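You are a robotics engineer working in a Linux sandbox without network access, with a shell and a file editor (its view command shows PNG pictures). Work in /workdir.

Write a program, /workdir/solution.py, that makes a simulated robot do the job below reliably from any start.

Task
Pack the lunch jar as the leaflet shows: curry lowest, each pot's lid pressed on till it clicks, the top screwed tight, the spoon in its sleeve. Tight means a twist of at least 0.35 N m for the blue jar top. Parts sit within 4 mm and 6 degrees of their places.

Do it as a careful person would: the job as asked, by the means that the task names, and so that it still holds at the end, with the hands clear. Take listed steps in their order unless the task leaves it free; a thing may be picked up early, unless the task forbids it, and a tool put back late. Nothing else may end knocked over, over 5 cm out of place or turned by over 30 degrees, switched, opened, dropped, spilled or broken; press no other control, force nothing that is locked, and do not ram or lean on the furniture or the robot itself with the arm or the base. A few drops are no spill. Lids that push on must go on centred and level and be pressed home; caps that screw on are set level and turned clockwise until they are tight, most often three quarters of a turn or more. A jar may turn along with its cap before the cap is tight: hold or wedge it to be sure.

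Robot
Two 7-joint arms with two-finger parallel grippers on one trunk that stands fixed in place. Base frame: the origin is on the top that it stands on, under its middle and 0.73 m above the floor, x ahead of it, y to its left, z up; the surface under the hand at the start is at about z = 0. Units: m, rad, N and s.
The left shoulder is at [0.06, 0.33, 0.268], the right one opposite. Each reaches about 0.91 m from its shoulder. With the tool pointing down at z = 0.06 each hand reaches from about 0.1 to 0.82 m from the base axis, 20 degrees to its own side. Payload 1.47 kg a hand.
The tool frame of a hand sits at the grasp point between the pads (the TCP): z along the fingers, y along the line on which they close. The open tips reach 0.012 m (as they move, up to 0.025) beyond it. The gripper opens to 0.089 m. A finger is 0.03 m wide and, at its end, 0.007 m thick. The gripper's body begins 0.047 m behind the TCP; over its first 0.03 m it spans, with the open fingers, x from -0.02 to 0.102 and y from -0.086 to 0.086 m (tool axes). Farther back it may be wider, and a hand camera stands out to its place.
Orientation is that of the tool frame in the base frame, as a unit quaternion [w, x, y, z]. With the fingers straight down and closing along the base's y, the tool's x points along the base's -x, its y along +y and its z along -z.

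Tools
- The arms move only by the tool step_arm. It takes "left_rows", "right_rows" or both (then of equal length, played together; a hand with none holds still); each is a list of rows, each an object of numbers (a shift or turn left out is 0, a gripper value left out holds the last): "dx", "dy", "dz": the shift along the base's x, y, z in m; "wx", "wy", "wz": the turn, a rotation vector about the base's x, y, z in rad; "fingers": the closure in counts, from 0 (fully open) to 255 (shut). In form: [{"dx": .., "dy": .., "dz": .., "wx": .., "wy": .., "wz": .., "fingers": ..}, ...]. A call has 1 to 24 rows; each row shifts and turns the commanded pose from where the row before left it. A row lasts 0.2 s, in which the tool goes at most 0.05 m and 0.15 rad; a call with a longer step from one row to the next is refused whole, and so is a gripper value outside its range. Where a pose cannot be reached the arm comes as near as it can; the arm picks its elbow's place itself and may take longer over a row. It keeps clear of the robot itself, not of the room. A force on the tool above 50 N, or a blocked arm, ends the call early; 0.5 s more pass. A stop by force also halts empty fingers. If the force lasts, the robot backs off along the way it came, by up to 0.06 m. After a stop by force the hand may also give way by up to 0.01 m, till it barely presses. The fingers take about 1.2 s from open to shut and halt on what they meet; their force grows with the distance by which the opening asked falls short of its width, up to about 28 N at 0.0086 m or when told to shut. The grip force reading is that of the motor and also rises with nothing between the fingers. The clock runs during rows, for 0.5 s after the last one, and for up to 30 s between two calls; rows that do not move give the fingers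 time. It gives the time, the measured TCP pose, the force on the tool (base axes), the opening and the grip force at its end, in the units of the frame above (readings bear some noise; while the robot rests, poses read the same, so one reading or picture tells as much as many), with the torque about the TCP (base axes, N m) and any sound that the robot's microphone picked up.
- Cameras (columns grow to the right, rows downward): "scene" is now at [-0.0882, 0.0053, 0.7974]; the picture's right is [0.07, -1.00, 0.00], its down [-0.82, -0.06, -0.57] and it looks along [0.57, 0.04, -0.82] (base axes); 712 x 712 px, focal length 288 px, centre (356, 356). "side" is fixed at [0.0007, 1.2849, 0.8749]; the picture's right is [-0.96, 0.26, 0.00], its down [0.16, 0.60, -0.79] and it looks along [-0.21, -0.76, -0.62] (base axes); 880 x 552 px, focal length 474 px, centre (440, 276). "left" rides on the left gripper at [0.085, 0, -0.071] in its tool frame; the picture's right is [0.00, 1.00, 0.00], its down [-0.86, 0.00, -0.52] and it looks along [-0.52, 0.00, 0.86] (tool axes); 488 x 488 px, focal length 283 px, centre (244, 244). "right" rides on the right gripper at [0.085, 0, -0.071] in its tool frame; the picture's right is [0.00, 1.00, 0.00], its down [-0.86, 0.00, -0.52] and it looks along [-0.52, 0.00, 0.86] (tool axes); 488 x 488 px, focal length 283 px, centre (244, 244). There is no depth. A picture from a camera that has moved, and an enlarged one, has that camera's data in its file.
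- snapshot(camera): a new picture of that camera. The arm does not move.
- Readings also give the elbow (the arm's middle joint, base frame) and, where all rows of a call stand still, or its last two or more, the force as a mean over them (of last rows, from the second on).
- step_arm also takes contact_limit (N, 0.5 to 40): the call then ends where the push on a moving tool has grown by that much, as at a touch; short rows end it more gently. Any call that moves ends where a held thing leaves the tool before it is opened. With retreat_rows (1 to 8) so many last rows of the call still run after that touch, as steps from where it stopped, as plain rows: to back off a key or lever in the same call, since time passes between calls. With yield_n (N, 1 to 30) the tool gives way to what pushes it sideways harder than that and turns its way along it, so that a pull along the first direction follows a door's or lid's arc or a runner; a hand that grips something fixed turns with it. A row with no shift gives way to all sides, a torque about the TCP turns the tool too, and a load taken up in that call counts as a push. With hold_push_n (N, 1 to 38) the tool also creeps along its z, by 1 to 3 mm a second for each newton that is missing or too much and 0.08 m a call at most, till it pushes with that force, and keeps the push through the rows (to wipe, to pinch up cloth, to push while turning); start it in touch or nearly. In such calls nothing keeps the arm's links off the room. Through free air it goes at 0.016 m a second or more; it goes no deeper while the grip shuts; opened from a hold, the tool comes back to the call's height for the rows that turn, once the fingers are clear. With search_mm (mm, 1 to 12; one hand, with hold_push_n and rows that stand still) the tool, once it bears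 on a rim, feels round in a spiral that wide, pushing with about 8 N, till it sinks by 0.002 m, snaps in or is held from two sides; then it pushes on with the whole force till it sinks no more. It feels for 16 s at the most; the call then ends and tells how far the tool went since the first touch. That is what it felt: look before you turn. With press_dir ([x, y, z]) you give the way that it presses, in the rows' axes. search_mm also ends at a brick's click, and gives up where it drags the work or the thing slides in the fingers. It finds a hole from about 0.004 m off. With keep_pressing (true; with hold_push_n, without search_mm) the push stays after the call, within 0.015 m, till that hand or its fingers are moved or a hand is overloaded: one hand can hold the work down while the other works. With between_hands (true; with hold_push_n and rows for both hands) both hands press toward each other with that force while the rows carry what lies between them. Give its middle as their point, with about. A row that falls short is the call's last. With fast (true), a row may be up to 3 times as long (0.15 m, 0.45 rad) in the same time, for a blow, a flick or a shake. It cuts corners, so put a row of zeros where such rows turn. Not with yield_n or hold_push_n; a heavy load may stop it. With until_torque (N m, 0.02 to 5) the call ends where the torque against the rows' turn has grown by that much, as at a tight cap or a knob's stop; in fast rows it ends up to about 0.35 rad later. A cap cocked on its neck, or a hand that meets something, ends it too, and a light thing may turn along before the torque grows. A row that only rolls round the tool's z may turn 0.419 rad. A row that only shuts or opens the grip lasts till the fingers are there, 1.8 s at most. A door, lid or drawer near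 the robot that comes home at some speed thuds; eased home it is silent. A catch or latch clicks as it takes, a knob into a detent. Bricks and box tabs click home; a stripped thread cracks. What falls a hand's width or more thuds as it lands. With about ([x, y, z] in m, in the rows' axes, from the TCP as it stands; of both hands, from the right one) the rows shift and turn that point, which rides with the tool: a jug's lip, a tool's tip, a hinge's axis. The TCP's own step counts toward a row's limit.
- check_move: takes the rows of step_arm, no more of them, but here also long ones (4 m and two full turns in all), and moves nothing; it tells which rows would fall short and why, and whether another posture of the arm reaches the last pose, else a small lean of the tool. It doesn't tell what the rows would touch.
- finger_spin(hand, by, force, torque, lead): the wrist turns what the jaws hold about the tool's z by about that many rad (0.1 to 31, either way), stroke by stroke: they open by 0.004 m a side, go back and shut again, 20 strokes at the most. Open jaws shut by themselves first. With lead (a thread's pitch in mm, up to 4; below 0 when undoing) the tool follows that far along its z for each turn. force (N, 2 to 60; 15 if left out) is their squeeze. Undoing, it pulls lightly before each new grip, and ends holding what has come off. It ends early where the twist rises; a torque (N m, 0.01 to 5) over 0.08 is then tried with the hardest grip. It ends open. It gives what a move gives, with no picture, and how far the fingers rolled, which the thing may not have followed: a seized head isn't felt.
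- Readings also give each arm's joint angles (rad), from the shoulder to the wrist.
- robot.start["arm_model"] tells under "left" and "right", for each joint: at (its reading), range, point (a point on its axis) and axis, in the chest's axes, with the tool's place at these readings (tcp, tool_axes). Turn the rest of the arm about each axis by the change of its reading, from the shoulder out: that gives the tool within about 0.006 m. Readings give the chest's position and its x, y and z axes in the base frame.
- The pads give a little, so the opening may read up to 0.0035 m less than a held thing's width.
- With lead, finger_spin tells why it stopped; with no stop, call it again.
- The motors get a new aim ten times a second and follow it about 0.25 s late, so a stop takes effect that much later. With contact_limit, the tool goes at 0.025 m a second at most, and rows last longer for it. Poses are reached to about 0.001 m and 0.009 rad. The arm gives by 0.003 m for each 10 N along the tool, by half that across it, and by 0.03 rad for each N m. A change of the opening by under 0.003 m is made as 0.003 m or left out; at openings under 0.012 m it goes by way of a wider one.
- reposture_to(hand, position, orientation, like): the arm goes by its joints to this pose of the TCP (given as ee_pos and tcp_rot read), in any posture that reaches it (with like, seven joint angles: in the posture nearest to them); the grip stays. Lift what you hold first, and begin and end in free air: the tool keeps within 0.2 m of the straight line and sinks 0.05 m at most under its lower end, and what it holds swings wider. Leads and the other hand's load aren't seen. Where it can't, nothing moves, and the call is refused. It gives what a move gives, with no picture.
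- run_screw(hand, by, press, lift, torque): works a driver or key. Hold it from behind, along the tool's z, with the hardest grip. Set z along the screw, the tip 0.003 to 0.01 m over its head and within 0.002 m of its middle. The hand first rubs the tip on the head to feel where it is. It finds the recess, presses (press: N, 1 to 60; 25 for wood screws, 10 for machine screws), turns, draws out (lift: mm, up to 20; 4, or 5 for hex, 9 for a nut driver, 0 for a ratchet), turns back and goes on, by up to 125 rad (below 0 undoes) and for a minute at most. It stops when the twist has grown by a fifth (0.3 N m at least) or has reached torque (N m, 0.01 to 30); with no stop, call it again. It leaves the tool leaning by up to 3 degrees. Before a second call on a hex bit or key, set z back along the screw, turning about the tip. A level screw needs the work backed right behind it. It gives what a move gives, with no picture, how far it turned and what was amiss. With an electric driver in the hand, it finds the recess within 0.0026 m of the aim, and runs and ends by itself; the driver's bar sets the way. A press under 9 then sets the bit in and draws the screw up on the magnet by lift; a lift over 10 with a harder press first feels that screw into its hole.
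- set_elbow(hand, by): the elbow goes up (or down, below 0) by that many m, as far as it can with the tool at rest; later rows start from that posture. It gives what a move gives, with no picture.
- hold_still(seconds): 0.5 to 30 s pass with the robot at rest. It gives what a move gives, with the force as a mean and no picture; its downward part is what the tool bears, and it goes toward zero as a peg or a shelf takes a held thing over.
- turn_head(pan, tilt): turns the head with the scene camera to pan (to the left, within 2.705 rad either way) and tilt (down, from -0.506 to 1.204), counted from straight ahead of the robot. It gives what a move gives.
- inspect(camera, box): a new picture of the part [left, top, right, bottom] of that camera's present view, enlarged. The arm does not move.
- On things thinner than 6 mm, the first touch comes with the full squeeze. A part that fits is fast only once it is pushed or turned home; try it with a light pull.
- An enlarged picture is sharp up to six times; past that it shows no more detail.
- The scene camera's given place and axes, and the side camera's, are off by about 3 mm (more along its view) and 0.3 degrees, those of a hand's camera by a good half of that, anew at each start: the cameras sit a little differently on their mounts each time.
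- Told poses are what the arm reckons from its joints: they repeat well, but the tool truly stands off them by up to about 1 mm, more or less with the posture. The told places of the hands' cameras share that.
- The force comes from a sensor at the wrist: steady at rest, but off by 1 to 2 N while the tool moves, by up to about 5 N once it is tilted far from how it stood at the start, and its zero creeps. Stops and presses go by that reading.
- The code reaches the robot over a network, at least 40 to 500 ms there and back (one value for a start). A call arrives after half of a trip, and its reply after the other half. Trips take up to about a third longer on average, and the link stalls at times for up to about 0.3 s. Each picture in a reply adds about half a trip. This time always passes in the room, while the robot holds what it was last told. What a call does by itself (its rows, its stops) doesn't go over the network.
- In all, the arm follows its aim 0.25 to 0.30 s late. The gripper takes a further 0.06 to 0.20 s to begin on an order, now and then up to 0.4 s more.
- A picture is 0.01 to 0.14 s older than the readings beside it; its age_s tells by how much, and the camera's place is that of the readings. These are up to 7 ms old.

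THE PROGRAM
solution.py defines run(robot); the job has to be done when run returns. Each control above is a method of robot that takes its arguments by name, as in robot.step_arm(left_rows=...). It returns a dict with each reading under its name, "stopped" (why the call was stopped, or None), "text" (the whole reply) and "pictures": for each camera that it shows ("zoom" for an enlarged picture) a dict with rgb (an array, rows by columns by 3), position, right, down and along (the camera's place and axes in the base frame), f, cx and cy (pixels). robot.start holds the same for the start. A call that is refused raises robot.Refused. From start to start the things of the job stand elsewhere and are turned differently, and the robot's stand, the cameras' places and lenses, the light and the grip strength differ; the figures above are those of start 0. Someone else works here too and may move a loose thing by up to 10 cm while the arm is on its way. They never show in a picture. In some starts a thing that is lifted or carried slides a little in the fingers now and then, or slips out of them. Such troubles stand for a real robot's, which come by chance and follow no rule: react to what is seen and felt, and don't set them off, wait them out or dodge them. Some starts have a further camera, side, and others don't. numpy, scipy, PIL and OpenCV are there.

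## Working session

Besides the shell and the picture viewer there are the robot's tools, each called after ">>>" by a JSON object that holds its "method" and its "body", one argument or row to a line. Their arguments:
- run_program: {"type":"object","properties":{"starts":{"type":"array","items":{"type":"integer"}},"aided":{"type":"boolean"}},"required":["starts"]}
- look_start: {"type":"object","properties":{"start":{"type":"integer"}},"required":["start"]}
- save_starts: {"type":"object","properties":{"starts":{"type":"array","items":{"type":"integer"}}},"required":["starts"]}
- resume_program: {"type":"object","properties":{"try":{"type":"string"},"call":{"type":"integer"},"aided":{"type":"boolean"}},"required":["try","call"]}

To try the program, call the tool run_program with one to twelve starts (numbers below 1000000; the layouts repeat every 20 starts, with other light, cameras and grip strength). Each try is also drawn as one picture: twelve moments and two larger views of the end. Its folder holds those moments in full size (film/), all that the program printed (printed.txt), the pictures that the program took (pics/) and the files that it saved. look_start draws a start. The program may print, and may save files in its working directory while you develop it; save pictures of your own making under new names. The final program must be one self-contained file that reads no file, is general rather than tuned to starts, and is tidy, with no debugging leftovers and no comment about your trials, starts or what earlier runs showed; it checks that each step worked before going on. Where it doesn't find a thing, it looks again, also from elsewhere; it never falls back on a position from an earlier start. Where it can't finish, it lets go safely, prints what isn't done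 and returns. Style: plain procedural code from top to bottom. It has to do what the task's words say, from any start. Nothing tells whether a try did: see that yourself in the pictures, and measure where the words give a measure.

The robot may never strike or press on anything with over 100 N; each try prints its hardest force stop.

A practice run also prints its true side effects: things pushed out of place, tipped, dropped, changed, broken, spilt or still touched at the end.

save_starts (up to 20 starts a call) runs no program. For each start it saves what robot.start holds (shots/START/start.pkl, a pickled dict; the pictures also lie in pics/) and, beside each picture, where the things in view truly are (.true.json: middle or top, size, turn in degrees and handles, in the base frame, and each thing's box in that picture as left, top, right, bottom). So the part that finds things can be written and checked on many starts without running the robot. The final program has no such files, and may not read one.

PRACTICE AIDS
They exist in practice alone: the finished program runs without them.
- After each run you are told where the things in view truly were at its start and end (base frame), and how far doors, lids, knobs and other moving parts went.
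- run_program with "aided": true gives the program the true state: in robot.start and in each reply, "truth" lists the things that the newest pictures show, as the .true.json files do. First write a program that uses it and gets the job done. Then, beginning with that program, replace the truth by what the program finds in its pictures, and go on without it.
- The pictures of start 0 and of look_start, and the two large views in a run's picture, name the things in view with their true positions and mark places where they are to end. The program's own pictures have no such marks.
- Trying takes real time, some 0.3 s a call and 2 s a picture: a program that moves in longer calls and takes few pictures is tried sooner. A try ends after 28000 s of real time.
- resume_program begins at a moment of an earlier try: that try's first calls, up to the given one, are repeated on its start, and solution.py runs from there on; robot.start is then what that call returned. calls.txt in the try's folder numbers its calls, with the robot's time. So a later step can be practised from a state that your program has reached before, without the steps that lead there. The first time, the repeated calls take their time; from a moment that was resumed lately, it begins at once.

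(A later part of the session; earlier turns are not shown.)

```bash
cd /workdir && cat src/c_move.py src/d_see.py
```

```text
# ---------------------------------------------------------------- moving

def call(robot, control, **arguments):
    """Use one of the robot's controls and keep the readings that it gives; a refused call is asked again."""
    for tries_left in (2, 1, 0):
        try:
            reply = getattr(robot, control)(**arguments)
            break
        except robot.Refused as refusal:
            dbg("REFUSED", control, refusal)  #D
            if not tries_left:
                raise RuntimeError(f"{control} was refused: {refusal}")
    reply["stopped"] = reply["stopped"] or next((key for key in reply if "out of reach" in key), None)
    readings.update(reply)
    sounds.append(str(reply.get("heard")))
    trace(control, arguments, reply)  #D
    check_grip()
    return reply


def tool_pose(hand):
    w, x, y, z = readings[hand + "_tcp_rot"]
    return np.array(readings[hand + "_ee_pos"]), Rotation.from_quat([x, y, z, w]).as_matrix()


def opening_of(hand):
    return readings[hand + "_gripper_width"]


def check_grip():
    """If the fingers have shut on nothing, the load has fallen under them: on the board, or into its place."""
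    if held and opening_of(held["hand"]) < held["width"] - 0.004:
        name, base, below = held["name"], base_of(held["name"]), tool_pose(held["hand"])[0]
        held.clear()
        shift_stack(base, at_height(below, BOARD_TOP) - world[base]["position"])
        if name != "spoon" and apart(below, world[place_for(base)[0]]["position"]) < 0.02:
            note_seated(base)
        lost.add(name)
        raise RuntimeError(f"the {name} slipped from the fingers")


def step(robot, hand, rows, **options):
    return call(robot, "step_arm", **{hand + "_rows": rows}, **options)


def set_fingers(robot, hand, opening):
    """Open the fingers to a width; 0 shuts them with the full squeeze."""
    step(robot, hand, [{"fingers": round(255 * (1 - opening / FULL_OPENING))}])


def rows_for(shift, spin, pace):
    count = max(1, int(np.ceil(max(np.linalg.norm(shift) / pace, np.linalg.norm(spin) / 0.1))))
    keys = ("dx", "dy", "dz", "wx", "wy", "wz")
    return [dict(zip(keys, (np.concatenate([shift, spin]) / count).tolist()))] * count


def move_by(robot, hand, shift, spin=ANY, touch=None, pace=0.02):
    """Move in a straight line; with touch (N), stop at a contact.  True if it got there."""
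    rows = rows_for(shift, spin, pace)
    for first in range(0, len(rows), 24):
        options = {"contact_limit": touch} if touch else {}
        if step(robot, hand, rows[first:first + 24], **options)["stopped"]:
            return False
    return True


def move_to(robot, hand, position, axes=None, touch=None, pace=0.02):
    here, now = tool_pose(hand)
    spin = ANY if axes is None else rotvec_of(axes @ now.T)
    return move_by(robot, hand, position - here, spin, touch, pace)


def go_to(robot, hand, position, axes=None, touch=None):
    """Move in a straight line through what should be free air."""
    if not move_to(robot, hand, position, axes, touch):
        raise RuntimeError(f"the {hand} hand was stopped: {readings['stopped']}")


def rise_to(robot, hand, z):
    """Lift a hand to a height at least, going on after a stop, and round an arm's stand that is in the way."""
    for _ in range(5):
        here = tool_pose(hand)[0]
        if here[2] > z - 0.003 or move_to(robot, hand, at_height(here, z)):
            return
        if "out of reach" in readings["stopped"]:
            move_by(robot, hand, 0.015 * away_from_stands(here), touch=4)
    raise RuntimeError(f"the {hand} hand cannot rise: {readings['stopped']}")


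def swing_to(robot, hand, position, axes, joints):
    """Go by the joints to a pose in a chosen posture."""
    x, y, z, w = Rotation.from_matrix(axes).as_quat()
    reply = call(robot, "reposture_to", hand=hand, position=position.tolist(),
                 orientation=[w, x, y, z], like=joints.tolist())
    if reply["stopped"]:
        raise RuntimeError(f"the {hand} arm was stopped: {reply['stopped']}")


def followed(hand, joints, first, last, axes):
    """The postures that the arm takes as its tool moves along a straight line."""
    way = [np.array(joints)]
    for position in np.linspace(first, last, 9)[1:]:
        way.append(converge(hand, way[-1][None], position, axes, 3)[0][0])
    return np.array(way)


def travel(robot, goal, least, back=0.0):
    """Bring a hand over a planned pose, or back from there, at the lowest clear height from least up."""
    hand, axes = goal["hand"], goal["axes"]
    for other in HANDS:
        if other not in (hand, held.get("hand")):
            park(robot, other)
    here, now = tool_pose(hand)
    shape = shape_of(hand, opening_of(hand))
    for z in np.arange(least, 0.42, 0.015):
        over = at_height(goal["position"], z)
        place = over - back * heading(yaw_of(axes))
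        first = followed(hand, readings[hand + "_joint angles"], here, at_height(here, max(z, here[2])), now)[-1]
        last = followed(hand, followed(hand, goal["joints"], goal["position"], over, axes)[-1], over, place, axes)
        tcp, tool, _, _ = chain(hand, np.vstack([np.linspace(first, last[-1], 30), last]))
        if clearance(tcp[:, None] + shape @ tool.transpose(0, 2, 1), obstacles()).min() > 0.018:
            break
    else:
        raise RuntimeError(f"the {hand} hand has no clear way")
    rise_to(robot, hand, z)
    swing_to(robot, hand, place, axes, last[-1])


def park(robot, hand):
    """Draw an arm up and back, out of the other's way and of the head camera's view."""
    joints = np.append(PARKED, np.clip(readings[hand + "_joint angles"][6], -2.0, 2.0))
    tcp, tool, _, _ = chain(hand, joints[None])
    if np.linalg.norm(tool_pose(hand)[0] - tcp[0]) > 0.02:
        rise_to(robot, hand, 0.26)
        swing_to(robot, hand, tcp[0], tool[0], joints)


# ---------------------------------------------------------------- shapes
# An edge is a row of four vectors: a point, the edge's direction, the side that it shows
# from (zero: any) and the colour on its left less that on its right.

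def ring(radius, z, facing, colour, count=48):
    """Edges round a circle, the inside on their left; facing 1 shows from outside, -1 from across."""
    out = np.array([heading(a) for a in np.linspace(0, 2 * np.pi, count, endpoint=False)])
    return np.stack([out * radius + UP * z, np.cross(UP, out), out * facing, np.tile(colour, (count, 1))], 1)


def line(first, last, colour, facing=(0, 0, 0), count=12):
    first, last = np.array(first), np.array(last)
    return np.array([[point, last - first, facing, colour] for point in np.linspace(first, last, count)])


def both_sides(edges):
    """Edges together with their mirror image in y."""
    return np.concatenate([edges, edges * [[1, -1, 1], [-1, 1, -1], [1, -1, 1], [1, 1, 1]]])


def round_edges(name):
    """The edges of a thing that look the same however it is turned, from the middle of its foot."""
    colour, _, kind = name.rpartition(" ")
    hue = HUE[colour or "blue"]
    if kind == "lid":
        rings = [(LID_R, LID_HEIGHT, -1, hue), (LID_R, LID_HEIGHT, 1, BRIGHT), (RECESS_R, LID_HEIGHT, 0, -BRIGHT)]
    elif kind == "pot":
        top = POT_HEIGHT[colour]
        rings = [(POT_R, top, -1, hue), (POT_R, top, 1, BRIGHT), (POT_INNER_R, top, 0, -BRIGHT), (POT_R, 0, 1, hue)]
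    elif kind == "top":
        rings = [(TOP_R, TOP_SHOULDER, -1, hue), (TOP_R, 0, 1, hue), (KNOB_R, TOP_DISC, 1, BRIGHT),
                 (KNOB_R, KNOB_SHOULDER, 0, BRIGHT)]
    else:
        rings = [(NECK_R, JAR_HEIGHT, -1, (BRIGHT + hue) / 1.4), (MOUTH_R, JAR_HEIGHT, 0, -BRIGHT),
                 (NECK_R, JAR_SHOULDER, 1, BRIGHT), (JAR_R, 0, 1, hue)]
    return np.concatenate([ring(*each) for each in rings])


def bar_edges():
    return both_sides(line((0.033, BAR_WIDTH / 2, LID_HEIGHT), (-0.033, BAR_WIDTH / 2, LID_HEIGHT), BRIGHT, count=20))


def sleeve_edges():
    """The sleeve's mouth and outer wall, from the middle of the jar's foot, with x toward the sleeve."""
    near, far, half, top = SLOT_R + SLOT_DEPTH / 2, SLOT_R - SLOT_DEPTH / 2, SLOT_WIDTH / 2, SLEEVE_HEIGHT
    side, outward = SLEEVE_WIDTH / 2, (1, 0, 0.2)
    return both_sides(np.concatenate([
        line((near, 0, top), (near, half, top), -BRIGHT, outward, 5),
        line((near, half, top), (far, half, top), -BRIGHT, outward, 5),
        line((far, half, top), (far, 0, top), -BRIGHT, outward, 5),
        line((SLEEVE_R, side, top), (SLOT_R - 0.004, side, top), ANY, outward, 5),
        line((SLEEVE_R, 0, top), (SLEEVE_R, side, top), ANY, outward, 5),
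        line((SLEEVE_R, side, SLEEVE_FOOT), (SLEEVE_R, side, top), ANY, outward, 10),
        line((SLEEVE_R, 0, SLEEVE_FOOT), (SLEEVE_R, side, SLEEVE_FOOT), HUE["blue"], outward, 5)]))


def spoon_edges(lowest=0.0, colour=ANY):
    """The spoon from lowest up, from the middle of the handle's end, with x to the bowl's flat side."""
    front, half, middle = HANDLE_THICKNESS / 2, HANDLE_WIDTH / 2, SPOON_LENGTH - BOWL_LENGTH / 2
    bowl = [[(BOWL_RIM, BOWL_WIDTH / 2 * np.sin(a), middle - BOWL_LENGTH / 2 * np.cos(a)),
             (0, BOWL_WIDTH * np.cos(a), BOWL_LENGTH * np.sin(a)), ANY, colour] for a in np.linspace(0.55, 3.05, 24)]
    handle = line((front, half, lowest), (front, half, SPOON_LENGTH - BOWL_LENGTH), colour, count=16)
    return both_sides(np.concatenate([bowl, handle, line((front, 0, lowest), (front, half, lowest), colour, count=6)]))


def standing_spoon_edges():
    """The spoon together with the front of its stand."""
    x, y, z = STAND_SIZE * [0.5, 0.5, 1]
    stand = [line((x, 0, z), (x, y, z), ANY, count=8), line((x, y, z), (-x, y, z), ANY, count=8),
             line((x, y, 0), (x, y, z), ANY, count=6), line((x, 0, 0), (x, y, 0), ANY, count=6)]
    return np.concatenate([spoon_edges(z, HUE["pale"]), both_sides(np.concatenate(stand))])


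def board_edges():
    x, y = np.array(BOARD_SIZE) / 2
    corners = [(x, -y, BOARD_TOP), (x, y, BOARD_TOP), (-x, y, BOARD_TOP), (-x, -y, BOARD_TOP)]
    return np.concatenate([line(corners[k - 1], corners[k], HUE["wood"], count=30) for k in range(4)])


# ---------------------------------------------------------------- pictures

def project(view, points):
    offset = points - view["position"]
    depth = np.maximum(offset @ view["along"], 1e-3)
    return np.stack([view["cx"] + view["f"] * (offset @ view["right"]) / depth,
                     view["cy"] + view["f"] * (offset @ view["down"]) / depth], -1)


def sample(image, pixels):
    """An image's values at rows of pixel places; zero outside it."""
    return cv2.remap(image, (pixels - 0.5).astype(np.float32), None, cv2.INTER_LINEAR)


def prepare(picture, blur=0.8):
    """A picture with its colour gradients, evened out in contrast, and a plane that marks what is in view."""
    view = {key: np.array(picture[key], float) for key in ("position", "right", "down", "along", "f", "cx", "cy")}
    view["rgb"] = np.asarray(picture["rgb"])[..., :3].astype(np.float32)
    level = np.log(cv2.GaussianBlur(view["rgb"], (0, 0), blur) + 25)
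    du, dv = cv2.Sobel(level, cv2.CV_32F, 1, 0) / 8, cv2.Sobel(level, cv2.CV_32F, 0, 1) / 8
    energy = cv2.GaussianBlur((du * du + dv * dv).sum(2), (0, 0), 3 * blur) + (0.03 / blur) ** 2
    view["du"], view["dv"] = du / np.sqrt(energy)[..., None], dv / np.sqrt(energy)[..., None]
    view["seen"] = np.ones_like(energy)
    return view


def hide(view, points):
    """Mark what lies behind the hull of some points as out of view."""
    hull = cv2.convexHull(project(view, points).astype(np.int32))
    cv2.fillConvexPoly(view["seen"], hull, 0)
    cv2.polylines(view["seen"], [hull], True, 0, 7)


def edge_score(views, edges, positions, axes):
    """How well a shape's edges lie on those of the pictures, for each of many poses."""
    points, tangents, facing = (edges[:, k] @ np.swapaxes(axes, -1, -2) for k in range(3))
    points = points + positions[:, None]
    found, counted = 0.0, 0.1 * len(edges)
    for view in views:
        pixels = project(view, points)
        way = project(view, points + 1e-4 * tangents) - pixels
        way /= np.linalg.norm(way, axis=-1, keepdims=True) + 1e-12
        du, dv = sample(view["du"], pixels), sample(view["dv"], pixels)
        across, along = du * way[..., 1:] - dv * way[..., :1], du * way[..., :1] + dv * way[..., 1:]
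        strength = (0.5 * np.linalg.norm(across, axis=-1) + 0.5 * (across * edges[:, 3]).sum(-1)
                    - 0.5 * np.linalg.norm(along, axis=-1))
        weight = sample(view["seen"], pixels) * (((view["position"] - points) * facing).sum(-1) >= 0)
        found, counted = found + (weight * strength).sum(1), counted + weight.sum(1)
    return found / counted


def search(views, edges, pose, moves, count):
    """The best pose on a grid of up to count steps of each move (a shift and a turn, six numbers)."""
    steps = np.stack(np.meshgrid(*[np.arange(-count, count + 1)] * len(moves)), -1).reshape(-1, len(moves))
    changes = steps @ np.array(moves)
    positions, axes = pose["position"] + changes[:, :3], turn(changes[:, 3:]) @ pose["axes"]
    scores = edge_score(views, edges, positions, axes) - 1e-6 * np.abs(steps).sum(1)
    best = int(np.argmax(scores))
    return {"position": positions[best], "axes": axes[best], "score": float(scores[best])}


def refine(views, edges, pose, moves):
    """Climb to the nearest best pose in ever smaller steps."""
    for scale in (1, 0.5, 0.25, 0.1):
        for _ in range(12):
            before, pose = pose, search(views, edges, pose, scale * np.array(moves), 1)
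            if np.array_equal(before["position"], pose["position"]) and np.allclose(before["axes"], pose["axes"]):
                break
    return pose


def best_of(poses):
    return max(poses, key=lambda pose: pose["score"])


def colour_mask(view, colour):
    hue, saturation, value = np.moveaxis(cv2.cvtColor(view["rgb"] / 255, cv2.COLOR_RGB2HSV), -1, 0)
    middle, spread, least = COLOUR_RANGE[colour]
    inside = (np.abs((hue - middle + 180) % 360 - 180) < spread) & (saturation > least) & (value > 0.08)
    return inside.astype(np.float32) * view["seen"]


def level_grid(low, high, z, spacing):
    x, y = np.meshgrid(np.arange(low[0], high[0], spacing), np.arange(low[1], high[1], spacing))
    return np.stack([x, y, np.full_like(x, z)], -1)


def find_board(view):
    """The board's place on the table: from its long edges first, then from its ends."""
    pose = {"position": at_height(np.mean(TABLE, 0), 0.0), "axes": np.eye(3)}
    pose = search([view], board_edges(), pose, [0.003 * X, 0.005 * YAW], 45)
    pose = search([view], board_edges(), pose, [0.002 * Y], 120)
    return refine([view], board_edges(), pose, [0.002 * X, 0.002 * Y, 0.01 * YAW])


def find_round(view, name, z, taken):
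    """The best place on the table for a round thing with its foot at z, away from the taken places."""
    colour, _, kind = name.rpartition(" ")
    radius, height = {"lid": (0.041, LID_HEIGHT), "pot": (POT_R - 0.002, POT_HEIGHT.get(colour)),
                      "top": (0.043, TOP_DISC), "jar": (JAR_R, JAR_HEIGHT / 2)}[kind]
    places = level_grid(TABLE[0], (world["board"]["back"], TABLE[1][1]), z, 0.003)
    mask = cv2.blur(colour_mask(view, colour or "blue"), (3, 3))
    match = sum(sample(mask, project(view, places + point)) for point in ring(radius, height, 0, ANY, 16)[:, 0]) / 16
    for place in taken:
        match[np.linalg.norm(places[..., :2] - place[:2], axis=-1) < 0.06] = 0
    likely = np.argsort(-match.ravel())[:np.clip((match > 0.2).sum(), 2500, 25000)]
    places, match = places.reshape(-1, 3)[likely], match.ravel()[likely]
    scores = edge_score([view], round_edges(name), places, np.eye(3)) * np.minimum(1, match / 0.2)
    found = []
    for _ in range(3):
        pose = {"position": places[np.argmax(scores)], "axes": np.eye(3)}
        scores[np.linalg.norm(places - pose["position"], axis=1) < 0.03] = -1
        found.append(fit_round([view], name, pose, 0.003, lean=kind == "lid"))
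    return best_of(found)


def fit_round(views, name, guess, reach, lean=False, depth=False):
    """Fit a round thing within reach of a guess; with lean its tilt is free, with depth its distance."""
    edges = round_edges(name)
    starts = [guess]
    if lean:
        starts += [{**guess, "axes": turn(0.22 * heading(a))} for a in np.arange(6) * np.pi / 3]
    pose = best_of(search(views, edges, start, [0.0015 * X, 0.0015 * Y], round(reach / 0.0015)) for start in starts)
    moves = [0.001 * X, 0.001 * Y]
    if depth:
        sight = pose["position"] - views[0]["position"]
        moves.append(0.002 * np.append(sight / np.linalg.norm(sight), ANY))
    if lean:
        moves += [0.04 * ROLL, 0.04 * PITCH]
    pose = refine(views, edges, pose, moves)
    if name.endswith("lid"):
        spin = np.append(ANY, pose["axes"][:, 2])
        pose = search(views, bar_edges(), pose, [0.03 * spin], 53)
        bar = refine(views, bar_edges(), pose, [0.015 * spin])
        pose = refine(views, np.concatenate([edges, bar_edges()]), bar, moves[:2] + [0.01 * spin])
        pose["score"] = min(pose["score"], 1.35 * bar["score"])
    return pose
```

```bash
cd /workdir && cat src/e_look.py src/g_run.py src/z_debug.py
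```

```text
# ---------------------------------------------------------------- looking

def enlarged(robot, camera, view, points):
    """A new picture of the part of a camera's view that holds some points."""
    pixels = project(view, points)
    size = view["rgb"].shape[1::-1]
    box = [*np.clip(pixels.min(0) - 8, 0, size), *np.clip(pixels.max(0) + 8, 0, size)]
    return call(robot, "inspect", camera=camera, box=[int(edge) for edge in box])["pictures"]["zoom"]


def hand_view(hand, picture, blur=0.8):
    """A hand camera's picture, with the camera where it truly sits and the fingers marked."""
    position, axes = tool_pose(hand)
    view = prepare(picture, blur)
    view["position"] = view["position"] - axes @ arms[hand]["lens error"]
    half = opening_of(hand) / 2
    for side in (1, -1):
        for part in (FINGER[:4], FINGER[2:]):
            hide(view, position + np.array([(x * width, side * (half + y), z) for width, y, z in part
                                            for x in (1, -1)]) @ axes.T)
    return view


def look(robot, hand):
    return hand_view(hand, call(robot, "snapshot", camera=hand)["pictures"][hand])


def hide_load(view):
    if held:
        position, axes = tool_pose(held["hand"])
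        hide(view, position + load_points() @ axes.T)
    return view


def uppermost(name):
    """What shows of a pot or the jar from above: its lid or top, the pot that sticks out, or itself."""
    covers = ("top", "red lid") if name == "jar" else (name.replace("pot", "lid"),)
    return next((cover for cover in covers if base_of(cover) == name), name)


def note_place(name, pose):
    """Note where a thing was seen; the stack that it is part of goes along."""
    known = world.setdefault(name, dict(pose))
    shift_stack(name, at_height(pose["position"] - known["position"], 0.0))
    known["position"] = pose["position"]
    if name.endswith("lid"):
        known["axes"] = pose["axes"] if tilt_of(pose["axes"]) > 0.06 else turn(UP * yaw_of(pose["axes"]))


def measure(view, name, reach=0.018, least=0.4):
    """Measure a round thing that should be within reach of where it was last seen."""
    known = world[name]
    pose = fit_round([view], name, {"position": known["position"], "axes": np.eye(3)}, reach,
                     lean=name.endswith("lid"), depth=name.endswith(("lid", "top")))
    dbg("measure", name, fmt(pose), "moved", ((pose["position"] - known["position"]) * 1000).round(1), truth_of(name, pose))  #D
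    if pose["score"] < least:
        lost.add(name)
        raise RuntimeError(f"the {name} is not where it was")
    note_place(name, pose)
    return dict(known)


def measure_load(view):
    """Measure how a held lid or top sits in the fingers.  Gives the view with what that hides marked."""
    position, axes = tool_pose(held["hand"])
    edges = round_edges(held["name"])
    if held["name"].endswith("lid"):
        edges = np.concatenate([edges, bar_edges()])
    x, y, z = (np.append(axis, ANY) for axis in axes.T)
    pitch, roll = np.append(ANY, axes[:, 1]), np.append(ANY, axes[:, 0])
    fits = []
    for tipped in 0.07 * np.arange(-3, 4):
        pose = {"position": position + axes @ held["position"], "axes": turn(tipped * axes[:, 1]) @ axes @ held["axes"]}
        pose = search([view], edges, pose, [0.0012 * x, 0.001 * z], 7)
        fits.append(refine([view], edges, pose, [0.001 * x, 0.001 * y, 0.001 * z, 0.02 * pitch, 0.01 * roll]))
    pose = best_of(fits)
    dbg("load", held["name"], "%.2f" % pose["score"], ((pose["position"] - position) @ axes * 1000).round(1), "tilt", np.degrees((axes.T @ pose["axes"])[:2, 2]).round(1), "w", opening_of(held["hand"]), truth_of(held["name"], pose))  #D
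    if pose["score"] < 0.4:
        raise RuntimeError(f"the {held['name']} does not sit right in the fingers")
    held.update(position=(pose["position"] - position) @ axes, axes=axes.T @ pose["axes"])
    return hide_load(view)


def look_over_table(robot):
    """The head camera's view of the table, enlarged."""
    call(robot, "turn_head", pan=0.0, tilt=1.1)
    whole = prepare(call(robot, "snapshot", camera="scene")["pictures"]["scene"])
    corners = np.array([(x, y, 0.0) for x, _ in TABLE for _, y in TABLE])
    view = hide_load(prepare(enlarged(robot, "scene", whole, corners), 1.0))
    view["position"] = view["position"] - head_error
    return view


def go_to_lookout(robot, hand, side, yaw):
    """Hold a hand's camera high over one end of the board, or over its middle."""
    place = world["board"]["position"] + [0.0, 0.2 * side, 0.33] - 0.035 * heading(yaw)
    options = [(hand, place + [x, 0.0, 0.0], pointing_down(yaw), 50 * x) for x in (0.0, 0.03, 0.06)]
    travel(robot, choose(options, opening_of(hand), None, None), place[2])


def find_things(view, names, wanted):
    """Note where the wanted ones among some things are, if the picture shows them."""
    taken = [world[name]["position"] for name in names if name not in wanted]
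    for name in wanted:
        pose = find_round(view, name, world[name]["position"][2] if name in resting_on else BOARD_TOP, taken)
        dbg("found", name, fmt(pose), truth_of(name, pose))  #D
        if pose["score"] > 0.45:
            note_place(name, pose)
            taken.append(pose["position"])
            lost.discard(name)


def survey(robot):
    """Find the board and each thing or stack on it: with the head camera, then with those of the hands."""
    view = look_over_table(robot)
    if "board" not in world:
        board = find_board(view)
        if board["score"] < 0.3:
            raise RuntimeError("the board is not to be seen")
        world["board"] = {**board, "back": board["position"][0] + BOARD_SIZE[0] / 2 + 0.03}
        world["stand"] = {"position": board["position"] + board["axes"] @ STAND_ON_BOARD,
                          "axes": board["axes"] @ turn(-UP * np.pi / 2)}
        world["spoon"] = dict(world["stand"])
    showing = [uppermost(name) for name in ROUND_THINGS if name not in resting_on and not is_held(name)]
    names = [name for name in ROUND_THINGS if name in showing]
    find_things(view, names, names)
    for side, yaw in ((1, 0.0), (-1, 0.0), (0, 0.0), (1, 2.5), (-1, -2.5)):
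        if lost.intersection(names):
            hand = held.get("hand") or ("left" if side > 0 else "right")
            go_to_lookout(robot, hand, side, yaw)
            find_things(hide_load(look(robot, hand)), names, [name for name in names if name in lost])
    if lost.intersection(names):
        raise RuntimeError("not to be seen: " + ", ".join(lost.intersection(names)))


def plan_over_jar(hands, yaws):
    """A plan for a hand's camera to look down on the jar from one of some sides, each with its cost."""
    over = world["jar"]["position"] + UP * (JAR_HEIGHT + 0.1)
    options = [(hand, over, pointing_down(yaw), cost) for hand in hands for yaw, cost in yaws]
    return choose(options, VIEW_OPENING, None, None)


def look_at_jar(robot, yaw):
    """A view of the jar from above, from about the side given by yaw."""
    goal = plan_over_jar(HANDS, [(yaw + off, 10 * abs(off)) for off in (0.0, -0.3, 0.3)])
    travel(robot, goal, goal["position"][2])
    set_fingers(robot, goal["hand"], VIEW_OPENING)
    return look(robot, goal["hand"])


def calibrate(robot, hand):
    """Find how a hand's camera sits on its mount: the jar must be at one place in views from all sides.

    That place also tells how far off the head camera saw everything.
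    """
    goal = plan_over_jar([hand], [(yaw, 0) for yaw in YAWS])
    set_fingers(robot, hand, VIEW_OPENING)
    views = []
    for roll in (-2.1, 0.0, 2.1):
        travel(robot, rolled(goal, roll), goal["position"][2])
        views.append({**look(robot, hand), "tool": tool_pose(hand)[1]})
    poses = [fit_round([view], "jar", world["jar"], 0.024, depth=True) for view in views]
    terms = np.vstack([np.hstack([np.eye(3)[:, :2], view["tool"]]) for view in views])
    places = np.concatenate([pose["position"] - UP * BOARD_TOP for pose in poses])
    solved = np.linalg.lstsq(terms, places, rcond=None)[0]
    dbg("calibrate", hand, (solved * 1000).round(1), "res %.2f" % (1000 * np.abs(terms @ solved - places).max()))  #D
    if min(pose["score"] for pose in poses) < 0.5 or np.abs(terms @ solved - places).max() > 0.0015:
        lost.add("jar")
        raise RuntimeError("the jar is not where it was")
    if not any(arm["calibrated"] for arm in arms.values()):
        head_error[:2] = world["jar"]["position"][:2] - solved[:2]
        for thing in world.values():
            thing["position"] = thing["position"] - head_error
    arms[hand].update({"lens error": solved[2:], "calibrated": True})
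    note_place("jar", {"position": at_height(solved, BOARD_TOP)})
    views = [{**view, "position": view["position"] - view["tool"] @ solved[2:]} for view in views]
    world["jar"]["axes"] = search(views, sleeve_edges(), world["jar"], [0.015 * YAW], 210)["axes"]
    dbg("sleeve", fmt(search(views, sleeve_edges(), world["jar"], [0.015 * YAW], 0)), truth_of("jar", world["jar"]))  #D


def find_sleeve(robot):
    """Measure which way the jar's sleeve points: from where it last showed, then from other sides."""
    jar, fits = world["jar"], []
    for turned in (0.0, 1.05, -1.05, 2.1, -2.1, 3.15):
        view = look_at_jar(robot, yaw_of(jar["axes"]) + turned)
        pose = search([view], sleeve_edges(), jar, [0.015 * YAW], 210)
        outward = np.append(pose["axes"][:, 0], ANY)
        fits.append(refine([view], sleeve_edges(), pose, [0.0005 * outward, 0.005 * YAW]))
        dbg("sleeve", fmt(fits[-1]), truth_of("jar", fits[-1]))  #D
        if fits[-1]["score"] > 0.45:
            break
    if best_of(fits)["score"] < 0.3:
        lost.add("top")
        raise RuntimeError("the jar's sleeve is not to be seen")
    jar["axes"] = best_of(fits)["axes"]


def in_sleeve(height):
    """A point on the sleeve's axis, at a height over the jar's foot."""
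    return world["jar"]["position"] + world["jar"]["axes"] @ [SLOT_R, 0, height]


def spoon_is_sheathed(robot):
    view = look_at_jar(robot, yaw_of(world["jar"]["axes"]))
    edges = spoon_edges(SLEEVE_HEIGHT - SLEEVE_FLOOR, BRIGHT)
    pose = {"position": in_sleeve(SLEEVE_FLOOR), "axes": world["jar"]["axes"]}
    pose = search([view], edges, pose, [0.001 * X, 0.001 * Y], 6)
    pose = refine([view], edges, pose, [0.001 * X, 0.001 * Y, 0.01 * ROLL, 0.01 * PITCH])
    dbg("sheathed", fmt(pose), truth_of("spoon", pose))  #D
    return pose["score"] > 0.4


# ---------------------------------------------------------------- the job

def still_to_do():
    """The steps that are left, in their order: each one's words, its function and what that takes."""
    steps = [(f"set up the {hand} hand's camera", calibrate, hand)
             for hand in reversed(HANDS) if not arms[hand]["calibrated"]]
    for colour in ORDER:
        lid, pot = colour + " lid", colour + " pot"
        if lid not in resting_on:
            steps.append((f"set the {lid} on its pot", set_lid, colour))
        if lid not in fastened:
            steps.append((f"press the {lid} home", press_lid, colour))
        if pot not in resting_on:
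            steps.append((f"stand the {pot} in the jar", stow_pot, colour))
    if "top" not in resting_on:
        steps.append(("set the top on the jar", set_top))
    if "top" not in fastened:
        steps.append(("screw the top tight", screw_top))
    if "spoon" not in resting_on:
        steps.append(("put the spoon in its sleeve", sheathe_spoon))
    return steps


def draw_back(robot, for_good):
    """Take the hands out of the way.  A load is put back at its second trouble, or when the work ends."""
    for hand in HANDS:
        rise_to(robot, hand, 0.2)
    if held:
        held["troubles"] += 1
        if held["troubles"] > 1 or for_good:
            put_back(robot)
    for hand in HANDS:
        if hand != held.get("hand"):
            park(robot, hand)


def run(robot):
    readings.update(robot.start)
    load_arms(robot.start)
    begin(robot)  #D
    for tries_left in range(TROUBLES, -1, -1):
        try:
            draw_back(robot, for_good=not tries_left)
            if not (tries_left and still_to_do()):
                break
            survey(robot)
            while still_to_do():
                _, action, *arguments = still_to_do()[0]
                action(robot, *arguments)
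        except RuntimeError as trouble:
            print(f"Trouble: {trouble}"[:120])
            dbg("TROUBLE", trouble)  #D
    for words, *_ in still_to_do():
        print("Not done:", words)


TRUTH = {}
TNAME = {'yellow lid':'yellow pot lid','green lid':'green pot lid','red lid':'red pot lid','yellow pot':'yellow curry pot','green pot':'green rice pot','red pot':'red relish pot','jar':'lunch jar','top':'blue jar top','spoon':'lunch spoon'}
NCALL = [0]
LOG = []
def begin(robot):
    np.set_printoptions(precision=4, suppress=True, linewidth=200)
def dbg(*a):
    line = ' '.join(str(x) for x in ('%d %.0fs' % (NCALL[0], readings.get('time_s', 0)),) + a)
    with open('log.txt', 'a') as f: f.write(line + '\n')
def fmt(p):
    return '%s yaw %.1f tilt %.1f score %.2f%s' % (p['position'].round(4), np.degrees(yaw_of(p['axes'])), np.degrees(tilt_of(p['axes'])), p.get('score', 0), ' bar %.2f' % p['bar'] if 'bar' in p else '')
def truth_of(name, p):
    t = TRUTH.get(TNAME[name])
    if not t: return ''
    half = {'lid': .007, 'top': .0265, 'spoon': .064, 'jar': .052}.get(name.split()[-1]) or POT_HEIGHT[name.split()[0]] / 2
    c = p['position'] + p['axes'][:, 2] * half
    if name == 'jar': c = c + 0.007 * heading(np.radians(t['yaw']))
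    if name == 'spoon': c = c - 0.001 * p['axes'][:, 0]
    return '| err %s true yaw %d tilt %d' % (((c - t['centre']) * 1000).round(1), t['yaw'], t['tilt'])
def trace(control, arguments, reply):
    NCALL[0] += 1
    if reply.get('pictures'):
        TRUTH.clear()
        for t in reply.get('truth') or []:
            if 'size' in t: TRUTH[t['name']] = t
        import pickle
        with open('pics.pkl', 'ab') as f:
            pickle.dump(dict(n=NCALL[0], readings={k: v for k, v in readings.items() if k not in ('pictures', 'arm_model')}, world={k: dict(v) for k, v in world.items()},
                             arms={h: dict(lens=arms[h]['lens error']) for h in HANDS}, held=dict(held), resting_on=dict(resting_on), fastened=set(fastened), lost=set(lost), camera=arguments.get('camera'), pic=list(reply['pictures'].values())[0]), f)
    extra = [l for l in reply['text'].split('\n') if l.startswith(('heard', 'stopped'))]
    if extra:
        h = 'left' if 'left_rows' in arguments or arguments.get('hand') == 'left' else 'right'
        dbg('  ', control, [e[:80] for e in extra], reply[h + '_ee_pos'], reply[h + '_wrist_force'], reply[h + '_gripper_width'])
```

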